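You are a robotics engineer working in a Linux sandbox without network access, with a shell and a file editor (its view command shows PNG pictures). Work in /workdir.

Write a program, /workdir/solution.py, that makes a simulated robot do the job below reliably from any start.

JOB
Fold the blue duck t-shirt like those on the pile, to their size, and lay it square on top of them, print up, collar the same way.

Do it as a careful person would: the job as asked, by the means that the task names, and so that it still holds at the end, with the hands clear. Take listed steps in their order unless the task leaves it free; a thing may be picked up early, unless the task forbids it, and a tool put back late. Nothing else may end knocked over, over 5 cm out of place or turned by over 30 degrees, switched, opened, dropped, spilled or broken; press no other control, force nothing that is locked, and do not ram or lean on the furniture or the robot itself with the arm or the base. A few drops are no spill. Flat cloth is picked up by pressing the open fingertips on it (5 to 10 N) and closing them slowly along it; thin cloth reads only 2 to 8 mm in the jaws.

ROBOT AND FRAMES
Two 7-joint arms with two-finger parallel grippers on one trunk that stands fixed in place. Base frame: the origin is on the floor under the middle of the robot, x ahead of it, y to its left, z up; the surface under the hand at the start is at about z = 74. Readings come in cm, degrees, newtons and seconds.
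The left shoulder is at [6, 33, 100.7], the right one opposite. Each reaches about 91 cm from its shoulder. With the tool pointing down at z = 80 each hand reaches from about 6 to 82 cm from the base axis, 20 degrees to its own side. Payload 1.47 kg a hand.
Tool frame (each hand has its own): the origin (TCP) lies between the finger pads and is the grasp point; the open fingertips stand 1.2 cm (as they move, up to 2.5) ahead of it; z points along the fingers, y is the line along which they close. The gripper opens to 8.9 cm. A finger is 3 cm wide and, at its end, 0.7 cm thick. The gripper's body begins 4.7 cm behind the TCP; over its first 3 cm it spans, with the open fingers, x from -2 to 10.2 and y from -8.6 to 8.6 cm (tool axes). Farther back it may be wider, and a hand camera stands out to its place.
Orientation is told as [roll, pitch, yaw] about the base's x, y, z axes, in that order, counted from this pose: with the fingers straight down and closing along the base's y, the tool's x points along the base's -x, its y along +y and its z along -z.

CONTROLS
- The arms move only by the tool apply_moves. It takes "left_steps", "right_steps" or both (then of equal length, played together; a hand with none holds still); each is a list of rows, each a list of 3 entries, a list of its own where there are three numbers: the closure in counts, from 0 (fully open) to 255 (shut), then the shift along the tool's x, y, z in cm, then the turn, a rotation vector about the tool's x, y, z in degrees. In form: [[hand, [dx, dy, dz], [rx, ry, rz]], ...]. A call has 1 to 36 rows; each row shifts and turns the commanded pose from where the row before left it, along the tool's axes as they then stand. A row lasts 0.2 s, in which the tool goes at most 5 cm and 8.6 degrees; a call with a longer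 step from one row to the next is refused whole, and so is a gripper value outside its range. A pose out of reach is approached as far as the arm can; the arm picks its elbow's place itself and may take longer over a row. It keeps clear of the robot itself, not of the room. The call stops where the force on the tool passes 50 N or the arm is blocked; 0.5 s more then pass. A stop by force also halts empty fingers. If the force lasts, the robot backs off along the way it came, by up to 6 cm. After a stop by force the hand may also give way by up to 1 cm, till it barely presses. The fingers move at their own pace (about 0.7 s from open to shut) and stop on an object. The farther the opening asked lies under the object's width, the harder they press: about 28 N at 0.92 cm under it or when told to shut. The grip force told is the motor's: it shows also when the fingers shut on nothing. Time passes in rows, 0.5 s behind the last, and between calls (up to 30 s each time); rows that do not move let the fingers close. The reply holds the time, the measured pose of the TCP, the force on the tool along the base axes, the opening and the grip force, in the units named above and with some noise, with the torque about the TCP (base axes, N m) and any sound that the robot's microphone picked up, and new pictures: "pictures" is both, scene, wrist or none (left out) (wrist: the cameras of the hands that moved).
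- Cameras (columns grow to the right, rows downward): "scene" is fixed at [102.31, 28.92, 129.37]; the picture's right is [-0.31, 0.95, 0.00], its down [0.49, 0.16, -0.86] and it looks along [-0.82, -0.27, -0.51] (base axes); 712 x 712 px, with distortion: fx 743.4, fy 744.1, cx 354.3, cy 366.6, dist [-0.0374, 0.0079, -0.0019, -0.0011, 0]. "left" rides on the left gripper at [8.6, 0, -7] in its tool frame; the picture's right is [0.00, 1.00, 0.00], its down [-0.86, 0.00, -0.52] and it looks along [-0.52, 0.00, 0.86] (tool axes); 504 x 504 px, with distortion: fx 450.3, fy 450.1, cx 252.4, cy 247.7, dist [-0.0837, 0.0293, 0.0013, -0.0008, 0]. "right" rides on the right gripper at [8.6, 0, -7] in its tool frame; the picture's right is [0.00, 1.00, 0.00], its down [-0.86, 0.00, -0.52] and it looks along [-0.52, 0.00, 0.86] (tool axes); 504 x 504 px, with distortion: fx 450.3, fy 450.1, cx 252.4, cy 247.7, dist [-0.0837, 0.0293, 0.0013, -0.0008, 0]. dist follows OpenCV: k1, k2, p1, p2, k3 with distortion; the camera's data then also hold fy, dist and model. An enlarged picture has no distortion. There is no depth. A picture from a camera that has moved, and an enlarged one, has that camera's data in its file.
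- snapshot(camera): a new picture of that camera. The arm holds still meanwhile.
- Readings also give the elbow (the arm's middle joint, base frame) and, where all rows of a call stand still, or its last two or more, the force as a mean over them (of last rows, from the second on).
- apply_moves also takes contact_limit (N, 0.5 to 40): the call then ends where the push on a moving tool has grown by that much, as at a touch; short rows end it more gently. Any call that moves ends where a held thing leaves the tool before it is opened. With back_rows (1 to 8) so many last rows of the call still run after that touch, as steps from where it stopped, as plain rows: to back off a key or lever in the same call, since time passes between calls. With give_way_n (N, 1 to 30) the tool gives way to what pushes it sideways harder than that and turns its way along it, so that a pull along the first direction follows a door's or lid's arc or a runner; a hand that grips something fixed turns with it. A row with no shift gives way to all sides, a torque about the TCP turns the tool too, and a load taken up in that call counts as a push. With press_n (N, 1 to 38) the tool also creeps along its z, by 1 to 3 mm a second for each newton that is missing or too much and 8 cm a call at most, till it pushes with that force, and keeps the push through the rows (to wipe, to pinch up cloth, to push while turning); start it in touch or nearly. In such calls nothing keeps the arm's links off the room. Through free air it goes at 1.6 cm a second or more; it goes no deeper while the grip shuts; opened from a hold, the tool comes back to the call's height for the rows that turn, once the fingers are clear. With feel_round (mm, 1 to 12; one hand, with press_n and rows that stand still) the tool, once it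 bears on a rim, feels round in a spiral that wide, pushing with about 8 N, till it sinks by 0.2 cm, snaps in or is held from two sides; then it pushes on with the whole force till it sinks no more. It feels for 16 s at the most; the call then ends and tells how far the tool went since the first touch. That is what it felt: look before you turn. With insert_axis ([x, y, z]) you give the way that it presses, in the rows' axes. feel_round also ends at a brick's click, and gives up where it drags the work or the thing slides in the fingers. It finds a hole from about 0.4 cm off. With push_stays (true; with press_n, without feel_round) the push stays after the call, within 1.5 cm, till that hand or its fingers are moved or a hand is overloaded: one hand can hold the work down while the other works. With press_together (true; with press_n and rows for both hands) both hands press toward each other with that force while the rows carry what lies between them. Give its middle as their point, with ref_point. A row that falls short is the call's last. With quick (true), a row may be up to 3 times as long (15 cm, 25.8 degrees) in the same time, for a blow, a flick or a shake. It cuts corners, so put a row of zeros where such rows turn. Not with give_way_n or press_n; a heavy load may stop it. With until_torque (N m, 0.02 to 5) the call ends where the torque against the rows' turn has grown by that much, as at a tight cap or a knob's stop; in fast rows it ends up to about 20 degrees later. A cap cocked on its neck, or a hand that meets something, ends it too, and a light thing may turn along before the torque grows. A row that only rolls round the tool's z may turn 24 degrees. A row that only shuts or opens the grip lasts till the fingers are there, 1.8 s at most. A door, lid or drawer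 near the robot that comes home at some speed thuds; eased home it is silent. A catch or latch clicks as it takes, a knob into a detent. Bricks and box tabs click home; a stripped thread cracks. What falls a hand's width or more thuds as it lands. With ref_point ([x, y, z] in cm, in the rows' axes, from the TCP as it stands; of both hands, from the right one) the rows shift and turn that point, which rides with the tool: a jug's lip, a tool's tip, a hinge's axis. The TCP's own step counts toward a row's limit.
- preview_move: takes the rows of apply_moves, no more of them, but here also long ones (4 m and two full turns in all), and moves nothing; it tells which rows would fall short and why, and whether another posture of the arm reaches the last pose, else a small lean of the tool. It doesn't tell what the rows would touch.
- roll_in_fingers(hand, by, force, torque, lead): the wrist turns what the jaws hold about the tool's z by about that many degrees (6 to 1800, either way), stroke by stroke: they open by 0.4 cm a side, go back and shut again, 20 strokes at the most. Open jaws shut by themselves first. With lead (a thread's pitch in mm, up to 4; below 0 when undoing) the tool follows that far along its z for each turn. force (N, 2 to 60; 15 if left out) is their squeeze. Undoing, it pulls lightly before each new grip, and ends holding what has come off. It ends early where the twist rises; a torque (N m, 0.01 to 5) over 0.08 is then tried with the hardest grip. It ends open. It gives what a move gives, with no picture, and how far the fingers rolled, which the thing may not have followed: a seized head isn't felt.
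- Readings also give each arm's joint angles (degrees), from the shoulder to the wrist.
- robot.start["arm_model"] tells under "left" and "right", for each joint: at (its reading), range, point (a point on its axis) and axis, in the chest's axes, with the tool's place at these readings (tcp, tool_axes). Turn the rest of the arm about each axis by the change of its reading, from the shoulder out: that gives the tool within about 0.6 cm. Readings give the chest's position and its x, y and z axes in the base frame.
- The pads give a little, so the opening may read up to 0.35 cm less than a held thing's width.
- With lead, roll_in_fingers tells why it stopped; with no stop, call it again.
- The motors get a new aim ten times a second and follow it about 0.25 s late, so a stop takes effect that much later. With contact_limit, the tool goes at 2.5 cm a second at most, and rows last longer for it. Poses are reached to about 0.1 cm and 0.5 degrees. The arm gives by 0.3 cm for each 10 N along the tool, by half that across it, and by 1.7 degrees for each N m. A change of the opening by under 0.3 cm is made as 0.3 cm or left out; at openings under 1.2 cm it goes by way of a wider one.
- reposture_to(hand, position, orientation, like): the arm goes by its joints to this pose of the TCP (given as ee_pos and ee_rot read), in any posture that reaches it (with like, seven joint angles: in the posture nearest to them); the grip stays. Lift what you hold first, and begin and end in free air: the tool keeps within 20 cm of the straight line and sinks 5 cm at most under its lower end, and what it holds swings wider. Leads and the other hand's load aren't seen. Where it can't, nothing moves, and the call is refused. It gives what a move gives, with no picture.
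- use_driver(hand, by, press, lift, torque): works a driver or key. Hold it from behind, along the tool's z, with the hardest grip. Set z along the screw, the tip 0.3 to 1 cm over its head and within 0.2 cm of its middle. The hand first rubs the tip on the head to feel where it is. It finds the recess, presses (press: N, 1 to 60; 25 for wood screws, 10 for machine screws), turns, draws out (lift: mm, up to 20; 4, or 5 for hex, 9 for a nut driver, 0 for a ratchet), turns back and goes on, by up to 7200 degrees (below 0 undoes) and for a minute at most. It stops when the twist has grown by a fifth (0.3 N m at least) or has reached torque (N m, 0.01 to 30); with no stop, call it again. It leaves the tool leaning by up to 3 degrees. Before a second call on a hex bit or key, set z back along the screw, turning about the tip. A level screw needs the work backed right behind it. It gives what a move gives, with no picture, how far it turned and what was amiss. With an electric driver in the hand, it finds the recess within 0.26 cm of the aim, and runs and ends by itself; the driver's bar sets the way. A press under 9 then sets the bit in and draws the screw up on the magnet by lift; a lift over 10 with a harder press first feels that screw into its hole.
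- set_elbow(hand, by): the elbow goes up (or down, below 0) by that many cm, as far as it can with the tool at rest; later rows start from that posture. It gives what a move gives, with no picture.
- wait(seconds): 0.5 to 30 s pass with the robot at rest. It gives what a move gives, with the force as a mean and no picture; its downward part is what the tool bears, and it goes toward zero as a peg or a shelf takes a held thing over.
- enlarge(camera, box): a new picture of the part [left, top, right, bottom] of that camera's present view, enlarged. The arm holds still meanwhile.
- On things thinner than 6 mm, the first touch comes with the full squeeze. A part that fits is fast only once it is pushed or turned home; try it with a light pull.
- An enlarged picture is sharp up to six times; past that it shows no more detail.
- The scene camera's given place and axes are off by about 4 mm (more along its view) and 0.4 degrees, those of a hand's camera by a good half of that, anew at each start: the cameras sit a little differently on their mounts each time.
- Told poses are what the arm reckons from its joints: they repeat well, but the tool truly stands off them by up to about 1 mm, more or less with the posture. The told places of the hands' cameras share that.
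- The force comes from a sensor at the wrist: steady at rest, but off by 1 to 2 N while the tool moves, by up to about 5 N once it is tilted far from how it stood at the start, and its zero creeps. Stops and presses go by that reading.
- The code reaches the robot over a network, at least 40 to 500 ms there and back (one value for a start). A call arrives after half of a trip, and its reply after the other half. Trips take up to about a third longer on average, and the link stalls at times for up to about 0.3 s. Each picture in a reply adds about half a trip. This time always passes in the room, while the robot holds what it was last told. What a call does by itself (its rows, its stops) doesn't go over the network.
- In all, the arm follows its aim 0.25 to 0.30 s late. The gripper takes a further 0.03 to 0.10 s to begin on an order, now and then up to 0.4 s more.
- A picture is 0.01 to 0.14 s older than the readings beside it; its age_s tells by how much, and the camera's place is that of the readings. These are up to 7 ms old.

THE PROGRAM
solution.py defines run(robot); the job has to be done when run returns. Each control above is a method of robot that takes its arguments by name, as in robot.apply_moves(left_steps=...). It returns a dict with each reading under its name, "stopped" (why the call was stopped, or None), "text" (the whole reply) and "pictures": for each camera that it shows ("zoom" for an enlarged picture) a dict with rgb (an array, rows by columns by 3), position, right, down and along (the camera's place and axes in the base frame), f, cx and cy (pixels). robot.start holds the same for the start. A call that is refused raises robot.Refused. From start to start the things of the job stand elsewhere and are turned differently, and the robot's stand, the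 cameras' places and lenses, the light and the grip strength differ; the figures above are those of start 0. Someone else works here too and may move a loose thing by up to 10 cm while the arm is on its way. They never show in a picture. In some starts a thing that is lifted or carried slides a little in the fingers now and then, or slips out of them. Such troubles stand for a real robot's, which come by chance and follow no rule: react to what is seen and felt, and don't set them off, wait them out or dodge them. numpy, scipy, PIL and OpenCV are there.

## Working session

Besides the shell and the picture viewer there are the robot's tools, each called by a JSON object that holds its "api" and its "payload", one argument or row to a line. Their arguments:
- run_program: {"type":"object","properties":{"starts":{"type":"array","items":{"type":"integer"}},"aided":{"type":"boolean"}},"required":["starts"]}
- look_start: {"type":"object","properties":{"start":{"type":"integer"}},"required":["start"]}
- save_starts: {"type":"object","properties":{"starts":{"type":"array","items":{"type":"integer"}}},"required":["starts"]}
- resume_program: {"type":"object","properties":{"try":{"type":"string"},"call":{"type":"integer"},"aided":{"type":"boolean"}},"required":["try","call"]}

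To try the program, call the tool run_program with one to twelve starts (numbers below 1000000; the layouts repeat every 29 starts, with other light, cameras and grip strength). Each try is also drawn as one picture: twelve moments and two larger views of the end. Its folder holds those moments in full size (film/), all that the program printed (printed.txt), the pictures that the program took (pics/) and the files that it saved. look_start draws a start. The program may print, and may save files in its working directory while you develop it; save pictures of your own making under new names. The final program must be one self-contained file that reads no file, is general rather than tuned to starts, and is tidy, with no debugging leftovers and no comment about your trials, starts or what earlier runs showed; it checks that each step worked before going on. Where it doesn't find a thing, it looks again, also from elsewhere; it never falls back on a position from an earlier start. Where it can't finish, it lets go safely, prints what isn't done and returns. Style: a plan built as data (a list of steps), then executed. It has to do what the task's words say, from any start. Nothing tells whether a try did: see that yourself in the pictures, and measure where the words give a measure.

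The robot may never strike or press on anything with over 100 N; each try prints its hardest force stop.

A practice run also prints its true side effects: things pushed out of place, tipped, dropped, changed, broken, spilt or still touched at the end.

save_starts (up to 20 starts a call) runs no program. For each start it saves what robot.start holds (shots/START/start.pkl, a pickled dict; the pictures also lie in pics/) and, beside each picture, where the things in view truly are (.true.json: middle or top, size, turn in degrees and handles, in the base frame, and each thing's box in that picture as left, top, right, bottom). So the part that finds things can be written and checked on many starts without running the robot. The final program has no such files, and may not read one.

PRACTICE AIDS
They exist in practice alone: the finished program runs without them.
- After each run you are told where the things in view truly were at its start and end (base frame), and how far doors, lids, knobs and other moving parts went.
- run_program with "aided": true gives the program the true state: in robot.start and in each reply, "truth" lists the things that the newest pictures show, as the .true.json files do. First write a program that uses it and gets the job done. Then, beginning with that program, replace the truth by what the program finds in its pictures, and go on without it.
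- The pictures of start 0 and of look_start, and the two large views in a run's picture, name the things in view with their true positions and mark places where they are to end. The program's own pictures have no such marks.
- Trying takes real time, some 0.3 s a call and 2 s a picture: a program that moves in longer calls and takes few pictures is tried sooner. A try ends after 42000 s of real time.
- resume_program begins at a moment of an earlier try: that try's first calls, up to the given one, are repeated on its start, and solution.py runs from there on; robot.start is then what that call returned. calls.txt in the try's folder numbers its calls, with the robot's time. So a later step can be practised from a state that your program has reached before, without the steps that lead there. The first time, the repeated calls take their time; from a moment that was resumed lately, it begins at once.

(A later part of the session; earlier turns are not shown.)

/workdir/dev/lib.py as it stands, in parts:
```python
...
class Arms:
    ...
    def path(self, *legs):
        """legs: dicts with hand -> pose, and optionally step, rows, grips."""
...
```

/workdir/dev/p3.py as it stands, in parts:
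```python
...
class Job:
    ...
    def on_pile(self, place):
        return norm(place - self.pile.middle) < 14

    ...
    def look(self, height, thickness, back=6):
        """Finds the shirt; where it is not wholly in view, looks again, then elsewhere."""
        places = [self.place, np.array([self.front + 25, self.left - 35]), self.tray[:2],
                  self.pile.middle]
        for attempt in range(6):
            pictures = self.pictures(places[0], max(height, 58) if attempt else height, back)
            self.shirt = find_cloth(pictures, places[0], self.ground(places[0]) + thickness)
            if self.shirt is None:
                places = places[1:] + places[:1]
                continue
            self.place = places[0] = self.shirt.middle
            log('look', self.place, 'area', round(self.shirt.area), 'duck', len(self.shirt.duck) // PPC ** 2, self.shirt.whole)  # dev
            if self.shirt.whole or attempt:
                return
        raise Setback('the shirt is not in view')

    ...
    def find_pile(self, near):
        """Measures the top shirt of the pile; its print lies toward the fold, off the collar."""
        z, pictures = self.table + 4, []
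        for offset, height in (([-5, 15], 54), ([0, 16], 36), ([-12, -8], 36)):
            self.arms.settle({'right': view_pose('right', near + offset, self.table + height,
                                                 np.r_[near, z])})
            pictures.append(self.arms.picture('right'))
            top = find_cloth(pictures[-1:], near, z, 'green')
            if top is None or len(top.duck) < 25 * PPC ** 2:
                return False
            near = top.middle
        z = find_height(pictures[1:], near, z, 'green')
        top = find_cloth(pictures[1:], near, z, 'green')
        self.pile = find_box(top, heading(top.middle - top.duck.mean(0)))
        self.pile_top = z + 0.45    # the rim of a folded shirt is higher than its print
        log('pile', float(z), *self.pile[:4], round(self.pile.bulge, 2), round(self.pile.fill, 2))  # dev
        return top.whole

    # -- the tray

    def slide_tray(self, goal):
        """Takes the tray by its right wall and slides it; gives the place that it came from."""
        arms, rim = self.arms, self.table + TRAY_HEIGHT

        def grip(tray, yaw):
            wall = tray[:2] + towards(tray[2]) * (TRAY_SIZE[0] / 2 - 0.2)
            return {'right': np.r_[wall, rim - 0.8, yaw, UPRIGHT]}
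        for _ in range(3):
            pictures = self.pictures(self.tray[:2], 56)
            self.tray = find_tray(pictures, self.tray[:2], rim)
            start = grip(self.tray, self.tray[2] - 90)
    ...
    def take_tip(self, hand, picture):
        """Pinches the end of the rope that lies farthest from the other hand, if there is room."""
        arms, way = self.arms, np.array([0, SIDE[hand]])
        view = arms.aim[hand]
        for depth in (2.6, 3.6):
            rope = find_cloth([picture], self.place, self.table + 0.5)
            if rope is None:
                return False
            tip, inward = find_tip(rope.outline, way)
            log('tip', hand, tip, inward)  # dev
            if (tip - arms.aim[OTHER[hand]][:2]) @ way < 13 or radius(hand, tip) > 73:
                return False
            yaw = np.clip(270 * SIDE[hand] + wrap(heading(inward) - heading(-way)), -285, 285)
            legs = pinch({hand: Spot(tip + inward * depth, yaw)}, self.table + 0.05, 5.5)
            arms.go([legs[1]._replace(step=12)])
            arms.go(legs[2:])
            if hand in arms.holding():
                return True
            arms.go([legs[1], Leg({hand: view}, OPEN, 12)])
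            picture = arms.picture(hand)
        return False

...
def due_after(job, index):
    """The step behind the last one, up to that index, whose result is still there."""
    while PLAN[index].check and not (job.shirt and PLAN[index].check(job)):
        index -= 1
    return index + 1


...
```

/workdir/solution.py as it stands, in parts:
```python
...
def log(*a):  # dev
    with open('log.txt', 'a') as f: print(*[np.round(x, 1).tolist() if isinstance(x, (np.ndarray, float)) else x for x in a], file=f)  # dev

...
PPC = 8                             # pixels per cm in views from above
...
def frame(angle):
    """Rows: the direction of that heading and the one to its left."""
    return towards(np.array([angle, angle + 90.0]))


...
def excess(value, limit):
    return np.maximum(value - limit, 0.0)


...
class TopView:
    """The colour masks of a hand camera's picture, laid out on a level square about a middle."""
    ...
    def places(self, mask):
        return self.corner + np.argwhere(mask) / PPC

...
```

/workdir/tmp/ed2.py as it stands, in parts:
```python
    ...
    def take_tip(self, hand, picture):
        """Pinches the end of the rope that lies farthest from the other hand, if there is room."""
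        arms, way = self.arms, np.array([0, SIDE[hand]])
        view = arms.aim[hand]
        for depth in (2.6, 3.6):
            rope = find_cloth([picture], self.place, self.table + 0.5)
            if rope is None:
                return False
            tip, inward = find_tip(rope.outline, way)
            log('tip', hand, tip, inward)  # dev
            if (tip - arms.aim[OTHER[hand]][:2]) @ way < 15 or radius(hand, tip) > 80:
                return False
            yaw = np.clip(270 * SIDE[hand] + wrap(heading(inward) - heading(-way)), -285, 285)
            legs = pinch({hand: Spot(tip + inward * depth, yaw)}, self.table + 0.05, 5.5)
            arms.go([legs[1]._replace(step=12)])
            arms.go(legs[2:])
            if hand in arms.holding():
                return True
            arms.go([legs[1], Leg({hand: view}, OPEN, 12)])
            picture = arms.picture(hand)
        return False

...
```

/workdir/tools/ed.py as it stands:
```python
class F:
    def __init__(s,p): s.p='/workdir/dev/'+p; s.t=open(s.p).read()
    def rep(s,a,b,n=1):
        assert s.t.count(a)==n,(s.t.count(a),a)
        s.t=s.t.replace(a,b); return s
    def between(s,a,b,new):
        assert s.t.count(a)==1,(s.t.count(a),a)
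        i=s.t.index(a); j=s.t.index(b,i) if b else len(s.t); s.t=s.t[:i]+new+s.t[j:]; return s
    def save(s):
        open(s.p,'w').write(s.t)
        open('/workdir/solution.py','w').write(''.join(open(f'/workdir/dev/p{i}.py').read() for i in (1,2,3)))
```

```bash
cd /workdir && sed -n 381,720p dev/p3.py
```

```text
        outline, corner = self.shirt.outline, self.neck.ends[side > 0]
        for out in np.arange(reach, 3.9, -0.5):
            count = int(out / STRIDE)
            edge = outline[(corner + side * np.arange(6, count + 7)) % len(outline)]
            if np.ptp(edge @ towards(heading(edge[-1] - edge[0]) + 90)) < 0.9:
                break
        return edge[-7], heading(side * (edge[-1] - edge[-13])) - 90, out

    def spread(self):
        """Lifts the shirt by its shoulders and lays it out flat, turned over if need be.

        Where the side of the print or a shoulder is in doubt, the collar is laid toward the
        robot, so that the shoulders can be taken again."""
        self.spreads += 1
        if self.spreads > 4:
            raise DeadEnd('laying it out again does not help')
        flat = self.shirt.area > 1080
        print_shows = len(self.shirt.duck) > (15 if flat else 1.5) * PPC ** 2
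        sure = flat or print_shows and self.neck.misfit < 2
        edges = {side: self.shoulder(side, 9.5 if flat else 7.5 if sure else 6) for side in (-1, 1)}
        (right, _, right_out), (left, _, left_out) = edges.values()
        span = NECK_WIDTH + 0.89 * (right_out + left_out) - 2
        angle = heading(left - right) - 90
        start = (left + right) / 2 - 2.2 * towards(angle)
        log('shoulders', left, right, edges[1][1:], edges[-1][1:], 'span', float(span), 'sure', sure, 'print', print_shows)  # dev

        def build(left_side, turn, flip, end, wrists):
            spots, grips = {}, {}
            for hand, wrist in zip(HANDS, wrists):
                side = left_side * SIDE[hand]
                point, normal, _ = edges[side]
                slope = wrap(normal - angle)
                yaw = easy_yaws(hand, (point + end) / 2, angle + 90 + (turn + slope) / 2)[wrist]
                yaw -= (turn + slope) / 2
                spots[hand] = Spot(point - 1.2 * towards(normal), yaw + slope,
                                   draw=-1.4 * towards(normal))
                grips[hand] = np.array([0, side * span / 2]), yaw - angle, np.array([0, -side * 16])
            return (pinch(spots, self.table + 0.05, 4.0),
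                    *Hold(**grips).carry(start, angle, self.table, end, angle + turn,
                                         towards(angle + turn + flip), self.table, LAY_FLAT))
        options, ends = [], self.grid(4, 56)
        for left_side, slant in product((1, -1), range(-60, 61, 15)):
            abreast = 90 - 90 * left_side
            crossed = wrap(angle - abreast)
            if abs(crossed) > 115:
                continue
            flip = 180 * (not print_shows) if sure else 180 - abreast
            axes = frame(abreast + slant + flip)

            def at(up, across):
                return ends + np.array([up, across]) @ axes
            # The sides are folded best with the shirt at a slant, its collar to the left.
            costs = (excess(abs(crossed), 60) / 10 + excess(30, abs(slant)) / 8
                     + abs(slant - (45 if abreast == flip else -45)) / 15)
            for hand in HANDS:
                across = left_side * SIDE[hand] * span / 2 * (-1 if flip else 1)
                costs = costs + 0.5 * stretch(hand, at(4, across)) + 0.2 * stretch(hand, at(-42, across))
                costs += excess(self.right + 10, at(5, across)[:, 1])
            for side in (-1, 1):
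                for point, weight in ((at(-38, 16 * side), 0.4), (at(-10, 22 * side), 0.3),
                                      (at(3, 8 * side), 3)):
                    over, beyond = self.overhang(point)
                    costs += weight * over + 0.03 * over ** 2 + beyond
                costs += self.overhang(at(-42, 16 * side))[1]
            costs += np.min([3 * self.overhang(at(-40, 11 * side))[0]
                             + 0.3 * stretch(hand, at(-36, 8 * side))
                             + 0.3 * stretch(OTHER[hand], at(1, 8 * side))
                             for side, hand in product((-1, 1), HANDS)], 0)
            options += [(costs[i] + sum(wrists), left_side, slant - crossed, flip, ends[i], wrists)
                        for i in np.argsort(costs)[:16] for wrists in product((0, 1), repeat=2)]
        choice = self.arms.choose(options, build, self.floor)
        self.heading = angle + choice[1] + choice[2]
        self.perform(build(*choice), choice[3] - 17 * towards(self.heading))

    # -- folding

    def perform(self, stages, place):
        """Pinches, lifts and lays, checking the hold in between."""
        arms, (take, lift, lay) = self.arms, stages
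        arms.settle(take[0].poses)
        arms.go(take[1:])
        arms.check_hold(take[0].poses)
        self.place = place
        arms.go(lift + [lift[-1]])
        arms.check_hold(take[0].poses)
        self.arms.picture('scene')  # dev
        arms.go(lay)

    def fold_sides(self):
        """Lifts the shirt along one side fold, so that this side hangs under; laying it down
        out and back puts the other side under too."""
        axes = frame(heading(self.neck.middle - self.hem.mean(0)))
        creases = {side: (self.neck.middle + np.array([-3, side * self.CREASE]) @ axes,
                          self.hem.mean(0) + side * self.CREASE * unit(self.hem[1] - self.hem[0])
                          + 2 * axes[0]) for side in (-1, 1)}

        def build(side, upper, end_angle, middle):
            top, bottom = creases[side]
            angle = 90 * SIDE[upper] + wrap(heading(top - bottom) - 90 * SIDE[upper])
            half = max(norm(top - bottom), BODY_LENGTH - 5.2) / 2 + 0.25
            way = towards(end_angle + 90 * side)
            end = middle + way * (self.CREASE - 2.2)
            spots, grips = {}, {}
            for hand, point, along in ((upper, top, half), (OTHER[upper], bottom, -half)):
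                yaw = easy_yaw(hand, point, angle, end + along * towards(end_angle), end_angle - angle)
                spots[hand] = Spot(point, yaw)
                grips[hand] = np.array([along, 0]), yaw - angle, UPRIGHT
            return (pinch(spots, self.table + 0.05, 5.0),
                    *Hold(**grips).carry((top + bottom) / 2, angle, self.table, end, end_angle, way,
                                         self.table, LAY_SIDES))
        options, middles = [], self.grid(11, 44, 3)
        for side, end_angle in product((-1, 1), (-39, -32, -25, 25, 32, 39, 75, 80, 85)):
            top, bottom = creases[side]
            upper = 'left' if end_angle > 0 else 'right'
            crossed = abs(wrap(heading(top - bottom) - 90 * SIDE[upper]))
            if crossed > 115 or min(top[0], bottom[0]) < self.front + 2:
                continue

            def at(up, across):
                return middles + np.array([up, across * side]) @ frame(end_angle)
            costs = (excess(crossed, 60) / 10 + 0.4 * stretch(upper, top)
                     + 0.4 * stretch(OTHER[upper], bottom) + excess(35, abs(end_angle)) / 5)
            for hand, up in ((upper, 19), (OTHER[upper], -19)):
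                costs = costs + 0.5 * stretch(hand, at(up, 10)) + 0.3 * stretch(hand, at(up, -17))
                costs += 0.5 * excess(norm(middles - SHOULDER[hand][:2]), 62)
                costs += sum(sum(self.overhang(at(up * 1.15, across))) for across in (-9, 9))
                costs += 0.5 * self.overhang(at(up, -24))[1]
                costs += excess(abs(wrist_turn(hand, at(0, 6 * side * SIDE[hand]),
                                               end_angle - 90 * SIDE[hand])), 152) / 2
            costs += abs(wrap(end_angle - heading(top - bottom))) / 60 + (upper == 'right')
            options += [(costs[i], side, upper, end_angle, middles[i]) for i in np.argsort(costs)[:12]]
        choice = self.arms.choose(options, build, self.floor)
        self.heading = choice[2]
        self.perform(build(*choice), choice[3])

    def fold_half(self):
        """Lifts the strip across its middle and lays it down with the collar's half on top."""
        box = self.box
        start = box.middle + towards(box.heading) * (box.length / 2 - max(box.length / 2 + 0.3, 21.5))
        half = box.width / 2 - 2.2

        def build(end_angle, end):
            spots, grips = {}, {}
            for hand, side in SIDE.items():
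                offset, lean = np.array([0, side * half]), np.array([0, -side * 16])
                point = start + offset @ frame(box.heading)
                yaw = (heading(outward(hand, point)) + 180 * side
                       + wrist_turn(hand, point, box.heading - 90 * side))
                spots[hand] = Spot(point, yaw, lean @ frame(box.heading))
                grips[hand] = offset, yaw - box.heading, lean
            return (pinch(spots, self.table + 0.15, 6.0),
                    *Hold(**grips).carry(start, box.heading, self.table, end, end_angle,
                                         -towards(end_angle), self.table, LAY_HALF, 4.8))
        options, ends = [], self.grid(6, 44, 3)
        for end_angle in box.heading + np.arange(-60, 61, 10):
            reach = ends - SHOULDER['right'][:2]
            costs = (0.3 * abs(norm(reach) - 60) + excess(abs(end_angle - heading(reach)), 40) / 20
                     + abs(end_angle - box.heading) / 20 + 0.1 * norm(ends - start)
                     + excess(heading(reach) - end_angle, 35) / 4)
            for hand in HANDS:
                costs += 0.3 * stretch(hand, ends + 19 * towards(end_angle))
            for corner in product((-6, 20), (-10, 10)):
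                costs += sum(self.overhang(ends + np.array(corner) @ frame(end_angle)))
            options += [(costs[i], end_angle, ends[i]) for i in np.argsort(costs)[:12]]
        choice = self.arms.choose(options, build, self.floor)
        self.heading = choice[0]
        self.perform(build(*choice), choice[1] + 9 * towards(self.heading))

    def stack(self):
        """Takes the folded shirt by the middle of its fold and lays it on the pile."""
        box, axes, ground = self.box, frame(self.box.heading), self.ground(self.box.middle)
        self.arms.settle(self.rest('left'))
        if not self.on_pile(box.middle) and not self.find_pile(self.pile.middle):
            raise Setback('the pile is not in view')
        fold = box.middle - axes[0] * box.length / 2
        end_angle = box.heading + wrap(self.pile.heading - box.heading)
        end = self.pile.middle + towards(end_angle) * (self.BITE - box.length / 2)

        def build(yaw, tilt, draw):
            spot = Spot(fold + 1.6 * axes[0], box.heading + yaw, np.array([12, -tilt]) @ axes,
                        1.8 * axes[0])
            hold = Hold(right=(np.zeros(2), yaw, np.array([0, -tilt])))
            up = [Leg(hold.at(fold + along * axes[0], box.heading, ground + height, trail * axes[0]),
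                      step=3) for along, height, trail in ((7, 6, 14), (16, 23, 0))]
            stations = [s._replace(along=s.along - draw * (s.along < 0)) for s in LAY_PACKET]
            lift, lay = hold.carry(fold + 16 * axes[0], box.heading, ground + 23, end, end_angle,
                                   -towards(end_angle), self.pile_top, stations, 4.8)
            z = ground + (0.3 if self.on_pile(box.middle) else 0.05)
            return pinch({'right': spot}, z, 5.0), up + lift[1:], lay
        options = [(tilt / 6 + (yaw > -200) + 3 - draw, yaw, tilt, draw)
                   for yaw, tilt, draw in product((-270, -90), range(0, 37, 6), (0, 3))]
        choice = self.arms.choose(options, build, self.floor)
        self.heading = end_angle
        self.perform(build(*choice), self.pile.middle)

    def inspect(self):  # dev
        if not self.on_pile(self.place): return  # dev
        self.arms.robot.enlarge(camera='right', box=[120, 120, 384, 384])  # dev
        with suppress(Exception): self.arms.settle({'right': view_pose('right', self.pile.middle + [-24, 0], self.table + 22, np.r_[self.pile.middle, self.pile_top])})  # dev
        self.arms.picture('right')  # dev
    # -- checks on the last look

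    def neck_shows(self):
        self.neck = find_neck(self.shirt)
        log('neck', *self.neck[:3])  # dev
        # The more of the shirt lies open, the less a notch has to look like a neck.
        return self.neck.misfit < np.select([self.shirt.area > area for area in (1150, 740, 600)],
                                            (20, 11, 3))

    def lies_flat(self):
        if not self.neck_shows():
            return False
        self.hem = find_hem(self.shirt, self.neck, self.front)
        return self.hem is not None and len(self.shirt.duck) > 40 * PPC ** 2

    def is_folded(self, length, slack):
        """Whether the shirt is a full rectangle of the pile's width, with the print on top and
        the collar in the middle of one end."""
        box = self.box = find_box(self.shirt, self.heading)
        log('box', *box[:4], 'bulge', float(box.bulge), 'fill', round(box.fill, 2), 'duck', frame(box.heading) @ (self.shirt.duck.mean(0) - box.middle) if len(self.shirt.duck) else None)  # dev
        if len(self.shirt.duck) < 58 * PPC ** 2:
            return False
        collar = frame(box.heading) @ (self.shirt.duck.mean(0) - box.middle) + PRINT_TO_COLLAR
        return (abs(box.width - self.pile.width) < TOLERANCE + slack
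                and abs(box.length - length) < TOLERANCE + slack
                and box.bulge < 1.5 + slack and box.fill > 0.88 - 0.04 * slack
                and norm(collar - [box.length / 2, 0]) < TOLERANCE)

    def is_strip(self):
        return self.is_folded(BODY_LENGTH + 0.5, 1.0)

    def is_packet(self):
        return self.is_folded(self.pile.length, 1.0)

    def is_stacked(self):
        """Whether the shirt is still neatly folded, with its corners at those of the pile."""
        if not self.is_folded(self.pile.length, 0):
            return False
        corners = [box.middle + np.array(list(product((-0.5, 0.5), repeat=2)))
                   * [box.length, box.width] @ frame(box.heading) for box in (self.box, self.pile)]
        misses = (corners[0] - corners[1]) @ frame(self.pile.heading).T
        log('stacked', frame(self.pile.heading) @ (self.box.middle - self.pile.middle), float(wrap(self.box.heading - self.pile.heading)), misses)  # dev
        return abs(misses).max() < TOLERANCE - 0.3

    # -- when something went wrong

    def open_and_rise(self, hands=HANDS):
        here = {hand: self.arms.aim[hand] for hand in hands}
        self.arms.go([Leg(here, 5.0, rows=2), Leg(shifted(here, up=2)),
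                      Leg({hand: hover(hand, pose, max(pose[2], self.table + 22))
                           for hand, pose in here.items()})])

    def let_go(self):
        """Sets down on the table whatever the hands hold, and takes them into free air."""
        arms, failures = self.arms, (Setback, self.arms.robot.Refused)
        holders = arms.holding()
        if len(holders) == 1:
            with suppress(*failures):
                self.open_and_rise([OTHER[holders[0]]])
                arms.settle(self.rest(OTHER[holders[0]]))
        if any(arms.aim[hand][2] > self.table + 10 for hand in holders):
            high = {hand: arms.aim[hand] for hand in holders}
            middle = np.mean([pose[:2] for pose in high.values()], 0)
            self.place = np.clip(middle, [self.front + 14, self.right + 20], [64, self.left - 20])
            shift, top = self.place - middle, max(*(pose[2] for pose in high.values()), self.table + 30)
            with suppress(*failures):
                arms.go([Leg({hand: tips_at(hand, pose[:2] + shift * done, z, pose[3])
                              for hand, pose in high.items()})
                         for done, z in ((0, top), (1, top), (1, self.table + 7))])
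        with suppress(*failures):
            arms.go([Leg(dict(arms.aim), 5.0, rows=2)])
        with suppress(*failures):
            self.open_and_rise()


# Each step has so many tries. Its result is looked at from its views in turn (arguments of
# Job.look) till its check holds. If it does not, the work goes on behind the last step whose
# check still holds.
Step = namedtuple('Step', 'name action tries check views', defaults=(None, ()))
PLAN = [
    Step('find the shirt and the pile', Job.survey, 2),
    Step('slide the tray aside', Job.park_tray, 3),
    Step('shake the shirt out', Job.shake_out, 9, Job.neck_shows, [(50, 0.4)]),
    Step('lay it flat, print up', Job.spread, 18, Job.lies_flat, [(54, 0.4)]),
    Step('fold the sides under', Job.fold_sides, 6, Job.is_strip, [(46, 0.8), (56, 0.8, 16)]),
    Step('fold it in half', Job.fold_half, 5, Job.is_packet, [(40, 1.2), (50, 1.2, 16)]),
    Step('lay it on the pile', Job.stack, 6, Job.is_stacked, [(40, 1.2), (50, 1.2, 16)]),
    Step('slide the tray back', Job.return_tray, 3),
]


def attempt(job, index):
    """Does one step of the plan; gives the index of the step that is due after it."""
    step, failures = PLAN[index], (Setback, job.arms.robot.Refused)
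    log('STEP', step.name, 't', job.arms.reply['time'], 'real', round(time.time() - T0))  # dev
    try:
        step.action(job)
    except DeadEnd as why:
        print('%s: %s' % (step.name, why))
        log('SETBACK', why)  # dev
        return due_after(job, index - 2)
    except failures as why:
        print('%s: %s' % (step.name, why))
        log('SETBACK', why)  # dev
        job.let_go()
        if step.check is None:
            return index
    for view in step.views:
        job.shirt = None
        with suppress(*failures):
            job.look(*view)
        if index == 6: job.inspect()  # dev
        if job.shirt and step.check(job):
            return index + 1
    return due_after(job, index - 1) if step.check else index + 1


def due_after(job, index):
    """The step behind the last one, up to that index, whose result is still there."""
    while PLAN[index].check and not (job.shirt and PLAN[index].check(job)):
        index -= 1
    return index + 1


def run(robot):
    job = Job(robot)
    index, tries = 0, [step.tries for step in PLAN]
    while index < len(PLAN) and all(tries[index:]):
        if time.time() - T0 > {2: 9500, 3: 11500, 4: 12000, 5: 12500, 6: 13000}.get(index, 1e9): break  # dev
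        tries[index] -= 1
        index = attempt(job, index)
    undone = [step.name for step in PLAN[index:]]
    if len(undone) > 1 and job.tray_home is not None and job.on_pile(job.place):
        undone = undone[:-1] if attempt(job, len(PLAN) - 1) == len(PLAN) else undone
    if undone:
        print('Not done: ' + '; '.join(undone))
```

```bash
cd /workdir && sed -n 332,368p dev/p1.py; cat tools/states.py; cat tools/stacks.py
```

```text
    def strain(self, ways, floor):
        """How near each way takes the arms to their limits; its first leg is where they settle."""
        joints, at, worst = {}, {}, 0.0
        for hand, chain in self.chains.items():
            at[hand] = np.array([way[0].poses.get(hand, self.aim[hand]) for way in ways])
            joints[hand] = np.radians([elbow_up(hand, pose) for pose in at[hand]])
            for _ in range(3):
                joints[hand] = chain.follow(joints[hand], at[hand])[0]
        for legs in zip(*ways):
            moves = {hand: np.array([leg.poses.get(hand, a) for leg, a in zip(legs, at[hand])])
                     - at[hand] for hand in HANDS}
            parts = int(1 + max(max(norm(d[:, :3]).max() / 5, norm(d[:, 3:]).max() / 12)
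                                for d in moves.values()))
            for _ in range(parts):
                faults, balls = [], {}
                for hand, chain in self.chains.items():
                    at[hand] = at[hand] + moves[hand] / parts
                    before = joints[hand]
                    joints[hand], miss, balls[hand] = chain.follow(before, at[hand])
                    middles, sizes = balls[hand]
                    room = np.minimum(joints[hand] - chain.limits[:, 0],
                                      chain.limits[:, 1] - joints[hand]).min(1)
                    post = middles[:, 9:] - SHOULDER[hand]
                    post[..., 2] = excess(post[..., 2], 0)
                    faults += [6 * excess(miss, 0.8), excess(14, np.degrees(room)) / 2,
                               excess(32, np.degrees(joints[hand][:, 3])) / 3,
                               excess(np.degrees(abs(joints[hand] - before)).max(1), 18) / 5,
                               excess(5, np.degrees(joints[hand][:, 5])) / 10,
                               3 * excess(floor(middles) + 1 + sizes, middles[..., 2]).max(1),
                               2 * excess(10, (norm(post) - sizes[9:]).min(1))]
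                (a, a_size), (b, b_size) = balls.values()
                gap = (norm(a[:, :, None] - b[:, None]) - a_size[:, None] - b_size).min((1, 2))
                worst = np.maximum(worst, faults + [excess(6, gap) + 4 * excess(2.5, gap)])
        self.worst = worst  # dev
        return worst.sum(0)

    def choose(self, options, build, floor):
"""Sheet of all two-camera looks at the shirt in the given runs. usage: states.py out cols run..."""
import sys; sys.path[:0]=['/workdir/tools','/workdir']
import looks,sheet,vis,numpy as np,solution as S
def states(run):
    out=[];last=-99
    for n,k,f in looks.pairs(run):
        if k!='pair' or n<45: continue
        dup=n-last<=7; last=n
        if dup: continue
        c=S.find_cloth([vis.load(x) for x in f],np.array([55.,0]),74.5)
        if c: out.append((n,f,c))
    return out
if __name__=='__main__':
    ims=[];labs=[]
    for r in sys.argv[3:]:
        for n,f,c in states(r):
            if c.area<450 or 630<c.area<720 and len(c.duck)>3000: continue
            x,y=c.middle
            ims.append(looks.top(f,x-32,x+32,y-32,y+32,ppc=4.2)); labs.append(f'{r[9:]}:{n} {c.area:.0f} {S.find_neck(c).misfit:.1f}')
    sheet.sheet(ims,sys.argv[1],int(sys.argv[2]),268,labs)
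"""Top and side views of each stacking. usage: stacks.py out run..."""
import sys,re,glob; sys.path[:0]=['/workdir/tools','/workdir']
import looks,sheet,vis,numpy as np,cv2,solution as S
def stacks(run):
    P=looks.pairs(run); t=open(f'/workdir/runs/{run}/log.txt').read()
    pile=re.findall(r'pile ([\d.]+) (\[.*?\]) (\S+) (\S+) (\S+)',t)[-1]
    out=[]
    for i,(n,k,f) in enumerate(P):
        if k=='zoom':
            packet=[p for p in P[:i] if p[1]=='pair'][-1]
            out.append(dict(top=P[i-1][2][0],side=[p[2][0] for p in P[i+1:i+3]],packet=packet[2],z=float(pile[0]),m=np.array(eval(pile[1])),a=float(pile[2]),l=float(pile[3]),w=float(pile[4]),v=re.search(r'variant (\d)',t).group(1)))
    return out
if __name__=='__main__':
    ims=[];labs=[]
    for r in sys.argv[2:]:
        for d in stacks(r):
            c=S.find_cloth([vis.load(x) for x in d['packet']],np.array([55.,0]),75.2); x,y=c.middle
            ims.append(looks.top(d['packet'][1:],x-15,x+15,y-15,y+15,z=75.4,ppc=8.8)); labs.append(f'{r[9:]} packet')
            x,y=d['m']; im=looks.top([d['top']],x-15,x+15,y-15,y+15,z=79.6,ppc=8.8)
            c=np.array([[1,1],[1,-1],[-1,-1],[-1,1]])*[d['l']/2,d['w']/2]@S.frame(d['a'])
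            cv2.polylines(im,[np.int32(np.stack([(15-c[:,1])*8.8,(15-c[:,0])*8.8],1))],True,(255,255,255),1)
            ims.append(im); labs.append(f'{r[9:]} v{d["v"]}')
            im=cv2.imread(d['side'][0]); ims.append(im[110:400,107:397]); labs.append('')
    sheet.sheet(ims,sys.argv[1],6,264,labs)
```

```bash
cd /workdir && ls runs/020_start77 runs/022_start92; for r in runs/0[12]*_start*; do [ -f $r/log.txt ] || continue; echo "$r $(grep -h '^tray' $r/log.txt | head -2 | cut -c6-30 | tr '\n' ' ') | $(grep -h '^pile' $r/log.txt | awk '{print $3,$4}' | tr '\n' ' ')"; done | cut -c1-190 | tail -60
```

```text
runs/020_start77:
calls.txt
film.png
log.txt
printed.txt
solution.py

runs/022_start92:
calls.txt
film
film.png
log.txt
pics
printed.txt
solution.py
runs/010_start5  | 
runs/010_start7  | 
runs/013_start1  | 
runs/014_start1  | 
runs/015_start1  | 
runs/016_start1  | 
runs/017_start0 [55.3, 8.1, -80.5] score  [55.3, 7.9, -80.5] score   | [54.0, -73.6] 78.3 [54.0, 
runs/017_start16 [42.3, -12.1, -71.0] scor [42.5, -12.1, -71.5] scor  | [38.8, -88.4] 78.3 [38.7, 
runs/017_start2 [66.2, -7.0, -109.0] scor [66.4, -7.0, -108.5] scor  | [63.8, -84.0] 78.3 [63.7, 
runs/017_start20 [44.2, 16.9, -81.0] score [44.2, 16.7, -81.0] score  | [43.8, -63.2] 78.3 [43.8, 
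runs/017_start3 [51.1, -22.6, -66.5] scor [51.1, -22.6, -66.5] scor  | [48.8, -98.6] 78.3 [48.7, 
runs/017_start5 [57.2, -13.0, -86.0] scor [57.2, -13.2, -85.5] scor  | [58.9, -98.6] 78.3 [58.8, 
runs/018_start0 [55.3, 8.1, -80.5] score  [55.1, 7.9, -80.5] score   | [54.0, -73.6] 78.3 [54.0, 
runs/018_start1 [56.2, -4.9, -73.5] score [56.2, -4.5, -74.0] score  | [53.6, -83.6] 78.3 [53.5, 
runs/018_start10 [49.4, -14.8, -99.0] scor [49.4, -14.8, -99.0] scor  | [44.0, -93.1] 78.3 [43.9, 
runs/018_start11 [59.9, -0.8, -107.5] scor [59.7, -0.8, -107.5] scor  | [54.1, -83.5] 78.3 [54.0, 
runs/018_start13 [61.2, -1.8, -90.0] score [61.4, -1.6, -90.0] score  | [64.2, -83.4] 78.3 [64.2, 
runs/018_start16 [42.3, -12.1, -71.0] scor [42.5, -12.1, -71.5] scor  | [38.8, -88.4] 78.3 [38.7, 
runs/018_start2 [66.3, -7.0, -109.5] scor [66.5, -7.0, -108.5] scor  | [63.8, -84.0] 78.3 [63.7, 
runs/018_start20 [44.2, 16.9, -81.0] score [44.2, 16.7, -81.0] score  | [43.8, -63.2] 78.3 [43.8, 
runs/018_start3 [51.1, -22.6, -66.5] scor [51.1, -22.6, -66.5] scor  | [48.8, -98.6] 78.3 [48.7, 
runs/018_start5 [57.2, -13.0, -85.5] scor [57.2, -13.2, -85.5] scor  | [58.9, -98.6] 78.3 [58.8, 
runs/018_start6 [59.1, -16.4, -70.0] scor [59.1, -16.4, -70.0] scor  | [53.9, -93.8] 78.3 [53.8, 
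runs/018_start8 [52.1, 1.4, -93.0] score  [52.1, 1.4, -93.0] score   | [53.7, -83.4] 78.3 [53.7, 
runs/019_start33 [54.5, -10.0, -100.0] sco [54.5, -10.0, -99.5] scor  | [48.9, -88.6] 
runs/019_start36 [47.5, 6.7, -84.5] score  [47.5, 6.7, -84.5] score   | [44.0, -73.3] 
runs/019_start38 [59.9, 3.3, -65.5] score  [60.1, 3.3, -65.5] score   | [54.2, -78.7] [54.2, -78.7] 
runs/019_start41 [45.6, -3.7, -104.5] scor [45.8, -3.5, -105.5] scor  | [44.1, -83.5] [44.1, -83.6] 
runs/019_start43 [55.2, 5.5, -76.5] score  [55.4, 5.7, -76.5] score   | [48.7, -73.8] 
runs/019_start44 [61.0, -2.3, -82.5] score [61.2, -2.1, -83.5] score  | [59.0, -78.3] 
runs/019_start46 [49.1, 11.6, -69.5] score [48.9, 11.8, -69.5] score  | [43.8, -73.1] 
runs/019_start47 [56.8, 11.4, -95.0] score [56.8, 11.4, -95.0] score  | [58.8, -73.5] 
runs/019_start50 [52.8, 11.2, -82.5] score [52.6, 11.2, -82.5] score  | [53.9, -73.1] [53.9, -73.1] 
runs/019_start51 [40.7, -3.2, -92.5] score [40.7, -3.2, -92.5] score  | [43.6, -83.2] [43.6, -83.3] [43.6, -83.3] 
runs/019_start56 [39.4, -5.1, -96.5] score [39.4, -5.1, -97.0] score  | [39.0, -88.9] [39.0, -89.0] 
runs/019_start57 [47.7, 17.8, -71.5] score [47.7, 17.8, -72.0] score  | [43.7, -63.4] [43.7, -63.4] 
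runs/020_start62 [54.7, -9.8, -99.5] score [54.7, -10.0, -99.5] scor  | [49.1, -88.7] [49.0, -88.6] 
runs/020_start63 [56.7, -13.0, -86.5] scor [56.9, -13.0, -86.0] scor  | [59.1, -98.3] 
runs/020_start65 [47.7, 7.0, -84.5] score  [47.5, 7.0, -84.5] score   | [44.2, -73.1] 
runs/020_start72 [55.0, 6.1, -76.5] score  [55.0, 6.1, -76.5] score   | [48.9, -73.2] [48.9, -73.2] 
runs/020_start74 [43.0, -12.0, -71.5] scor [42.8, -12.2, -71.0] scor  | [39.1, -88.6] [39.1, -88.6] 
runs/020_start76 [57.3, 11.6, -95.0] score [57.3, 11.4, -95.5] score  | [58.9, -73.9] 
runs/020_start77 [55.3, -10.6, -109.0] sco [55.1, -10.6, -109.0] sco  | [53.7, -88.6] [53.7, -88.6] 
runs/020_start78 [44.8, 16.8, -81.5] score [44.4, 17.2, -81.0] score  | [44.3, -63.4] [44.3, -63.4] 
runs/020_start81 [57.3, -8.5, -96.5] score [57.5, -8.5, -96.5] score  | [58.9, -93.3] [58.9, -93.3] 
runs/020_start82 [47.8, -6.5, -111.0] scor [48.0, -6.3, -111.0] scor  | [43.8, -83.4] [43.8, -83.4] 
runs/020_start83 [46.8, -6.9, -107.5] scor [46.8, -6.9, -107.5] scor  | [44.0, -83.3] [44.0, -83.3] 
runs/020_start84 [45.3, 8.2, -69.0] score  [45.1, 8.4, -68.5] score   | [43.6, -78.4] [43.6, -78.4] 
runs/022_start121 [57.0, -12.9, -86.0] scor  | [58.7, -98.2] 
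runs/022_start150 [57.3, -13.1, -86.0] scor  | [58.8, -98.7] 
runs/022_start179 [57.2, -13.0, -86.0] scor  | [58.9, -98.3] 
runs/022_start34 [56.9, -13.1, -86.5] scor  | [58.7, -98.4] 
runs/022_start41 [45.6, -3.8, -104.5] scor  | [44.1, -83.5] 
runs/022_start5 [57.2, -13.0, -85.5] scor  | [58.9, -98.6] 
runs/022_start63 [56.7, -13.0, -86.5] scor  | [59.1, -98.3] 
runs/022_start65 [47.8, 6.9, -84.5] score   | [44.1, -73.1] 
runs/022_start74 [43.0, -12.0, -71.5] scor  | [39.1, -88.6] 
runs/022_start82 [47.8, -6.5, -111.0] scor  | [43.9, -83.4] 
runs/022_start84 [45.1, 8.2, -69.0] score   | [43.6, -78.4] 
runs/022_start92 [57.4, -13.0, -86.0] scor  | [59.2, -98.8] 
```

```bash
cd /workdir && cat tools/looks.py; head -5 runs/020_start77/calls.txt; cat runs/020_start77/printed.txt | head; for r in runs/020_start*; do echo "$r $(grep -c '^STEP shake' $r/log.txt) $(grep '^STEP' $r/log.txt | tail -1)"; done
```

```text
"""Lists the look pairs (left+right consecutive pictures) of a run; ortho sheets."""
import sys,glob,os,re,numpy as np,cv2
sys.path.insert(0,'/workdir/tools')
import vis,sheet
def pairs(run):
    fs=sorted(glob.glob(f'/workdir/runs/{run}/pics/*.png')); out=[]
    names=[os.path.basename(f)[:-4].split('_') for f in fs]
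    i=0
    while i<len(fs):
        n,c=names[i]
        if c=='left' and i+1<len(fs) and names[i+1][1]=='right' and int(names[i+1][0])==int(n)+1: out.append((int(n),'pair',fs[i:i+2])); i+=2
        else: out.append((int(n),c,[fs[i]])); i+=1
    return out
def top(files,x0=15,x1=95,y0=-45,y1=35,z=74.4,ppc=5):
    cs=[vis.load(f) for f in files]
    return vis.mosaic(cs,x0,x1,y0,y1,z,ppc)[:,:,::-1].copy()
if __name__=='__main__':
    for r in sys.argv[1:]: print(r,[(n,k) for n,k,_ in pairs(r)])
1 3.6 s reposture_to
2 7.3 s reposture_to
3 7.5 s snapshot
4 7.9 s snapshot
5 11.7 s reposture_to
runs/020_start62 1 STEP slide the tray back t 243.4 real 5055
runs/020_start63 4 STEP fold the sides under t 476.8 real 10745
runs/020_start65 3 STEP shake the shirt out t 269.9 real 6158
runs/020_start72 3 STEP slide the tray back t 288.2 real 6005
runs/020_start74 2 STEP slide the tray back t 295.9 real 5517
runs/020_start76 5 STEP shake the shirt out t 353.4 real 8714
runs/020_start77 1 STEP slide the tray back t 258.3 real 5080
runs/020_start78 1 STEP slide the tray back t 270.3 real 5363
runs/020_start81 1 STEP slide the tray back t 242.9 real 5061
runs/020_start82 1 STEP slide the tray back t 226.0 real 4426
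runs/020_start83 3 STEP slide the tray back t 382.5 real 8263
runs/020_start84 4 STEP shake the shirt out t 379.2 real 8680
```

```bash
cd /workdir && cat > tmp/e_fin.py <<'E'
import sys; sys.path.insert(0,'/workdir/tools')
from ed import F
f=F('p3.py')
f.rep("""        for attempt in range(6):
            pictures = self.pictures(places[0], max(height, 58) if attempt else height, back)""",
"""        for again in range(6):
            pictures = self.pictures(places[0], max(height, 58) if again else height, back)""")
f.rep("""            if self.shirt.whole or attempt:
                return
""","""            if self.on_pile(self.place):
                self.follow_pile(pictures[-1])
            if self.shirt.whole or again:
                return
""")
f.rep("""        return top.whole

""","""        return top.whole

    def follow_pile(self, picture):
        \"\"\"Notices a covered pile that was moved, by its top shirt showing outside its place.\"\"\"
        pile, axes = self.pile, frame(self.pile.heading)
        view = TopView(picture, pile.middle, 24, self.pile_top)
        green = view.places(ndimage.binary_opening(view.masks['green'] > 0.5, iterations=PPC // 2))
        offsets, half = (green - pile.middle) @ axes.T, np.array([pile.length, pile.width]) / 2
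        shift = excess(offsets.max(0, initial=0), half) - excess(-offsets.min(0, initial=0), half)
        log('follow', shift)  # dev
        if abs(shift).max() > 1.8:
            self.pile = pile._replace(middle=pile.middle + shift @ axes)

""")
f.rep("@ way < 13 or","@ way < 15 or")
f.rep("""            return index + 1
    return due_after(job, index - 1) if step.check else index + 1
""","""            return index + 1
    if step.check is None:
        return index + 1
    print('%s: the result does not look right' % step.name)
    return due_after(job, index - 1)
""")
f.save()
E
python tmp/e_fin.py
cat > tools/final.py <<'E'
"""Builds solution.py without the development lines."""
src=''.join(open(f'/workdir/dev/p{i}.py').read() for i in (1,2,3))
lines=[l for l in src.split('\n') if not l.endswith('# dev')]
open('/workdir/solution.py','w').write('\n'.join(lines))
for i,l in enumerate(lines,1):
    if len(l)>100: print(i,len(l),l)
print(len(lines),'lines')
E
python tools/final.py; python -m pyflakes solution.py 2>&1 | head; grep -n "log(\|time\.\|sys\.\|dev" solution.py | head; ls runs/022_start84/pics; cat tools/vis.py | head -30
```

```text
157 102     return np.array([-SIDE[hand] * bearing, 0, 0, 110, 0, 55, SIDE[hand] * (pose[3] - bearing) - 180])
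521 102                 step = view.sample(wood, points + out * band) - view.sample(wood, points - out * band)
554 101         misfit = ((np.std(up[32:-32] + depth * shape) / 0.3) ** 2 + ((chord - NECK_WIDTH) / 1.5) ** 2
704 104         return (self.lift(start, angle, ground, hang, end_angle, end_ground + stations[0].height, step),
720 101     """Of a yaw and its opposite, the one that leaves the wrist most room before and after a turn."""
902 101         costs = (5 * excess(outline[:, 1], self.left - 1) + 5 * excess(self.front + 1, outline[:, 0])
1071 105                 costs = costs + 0.5 * stretch(hand, at(4, across)) + 0.2 * stretch(hand, at(-42, across))
1118 103                 yaw = easy_yaw(hand, point, angle, end + along * towards(end_angle), end_angle - angle)
1144 103             options += [(costs[i], side, upper, end_angle, middles[i]) for i in np.argsort(costs)[:12]]
1152 102         start = box.middle + towards(box.heading) * (box.length / 2 - max(box.length / 2 + 0.3, 21.5))
1196 101             up = [Leg(hold.at(fold + along * axes[0], box.heading, ground + height, trail * axes[0]),
1270 104             shift, top = self.place - middle, max(*(pose[2] for pose in high.values()), self.table + 30)
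1340 lines
python3.13: No module named pyflakes
000_left.json
000_left.png
000_right.json
000_right.png
000_scene.json
000_scene.png
004_left.json
004_left.png
005_right.json
005_right.png
007_right.json
007_right.png
010_right.json
010_right.png
012_right.json
012_right.png
018_left.json
018_left.png
019_right.json
019_right.png
import numpy as np, cv2, json
def load(png):
    c=json.load(open(png[:-4]+'.json'))
    c={k:(np.array(v) if isinstance(v,list) else v) for k,v in c.items()}
    c['rgb']=cv2.imread(png)[:,:,::-1].copy()
    return c
def project(c,P):
    P=np.asarray(P,float)
    d=P-c['position']
    z=d@c['along']; zz=np.maximum(z,1e-3)
    x=d@c['right']/zz; y=d@c['down']/zz
    r2=x*x+y*y
    k=c.get('dist')
    if k is not None:
        k1,k2,p1,p2,k3=k
        g=1+k1*r2+k2*r2*r2+k3*r2**3
        x,y=x*g+2*p1*x*y+p2*(r2+2*x*x), y*g+p1*(r2+2*y*y)+2*p2*x*y
    u=c['f']*x+c['cx']; v=c.get('fy',c['f'])*y+c['cy']
    bad=(z<1)|(r2>1.2)
    return np.stack([np.where(bad,-1e4,u),np.where(bad,-1e4,v)],-1)
def ortho(c,x0,x1,y0,y1,z=74,ppc=8):
    # picture as robot sees: up = +x, right = -y
    xs=x1-(np.arange(int((x1-x0)*ppc))+.5)/ppc; ys=y1-(np.arange(int((y1-y0)*ppc))+.5)/ppc
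    X,Y=np.meshgrid(xs,ys,indexing='ij')
    uv=project(c,np.stack([X,Y,np.full_like(X,z)],-1)).astype(np.float32)
    im=cv2.remap(c['rgb'],uv[...,0],uv[...,1],cv2.INTER_LINEAR)
    h,w=c['rgb'].shape[:2]
    ok=(uv[...,0]>0)&(uv[...,0]<w-1)&(uv[...,1]>0)&(uv[...,1]<h-1)
    if w==504: ok&=~((uv[...,1]>310)&((uv[...,0]<100)|(uv[...,0]>400)))
    return im,ok,uv
```

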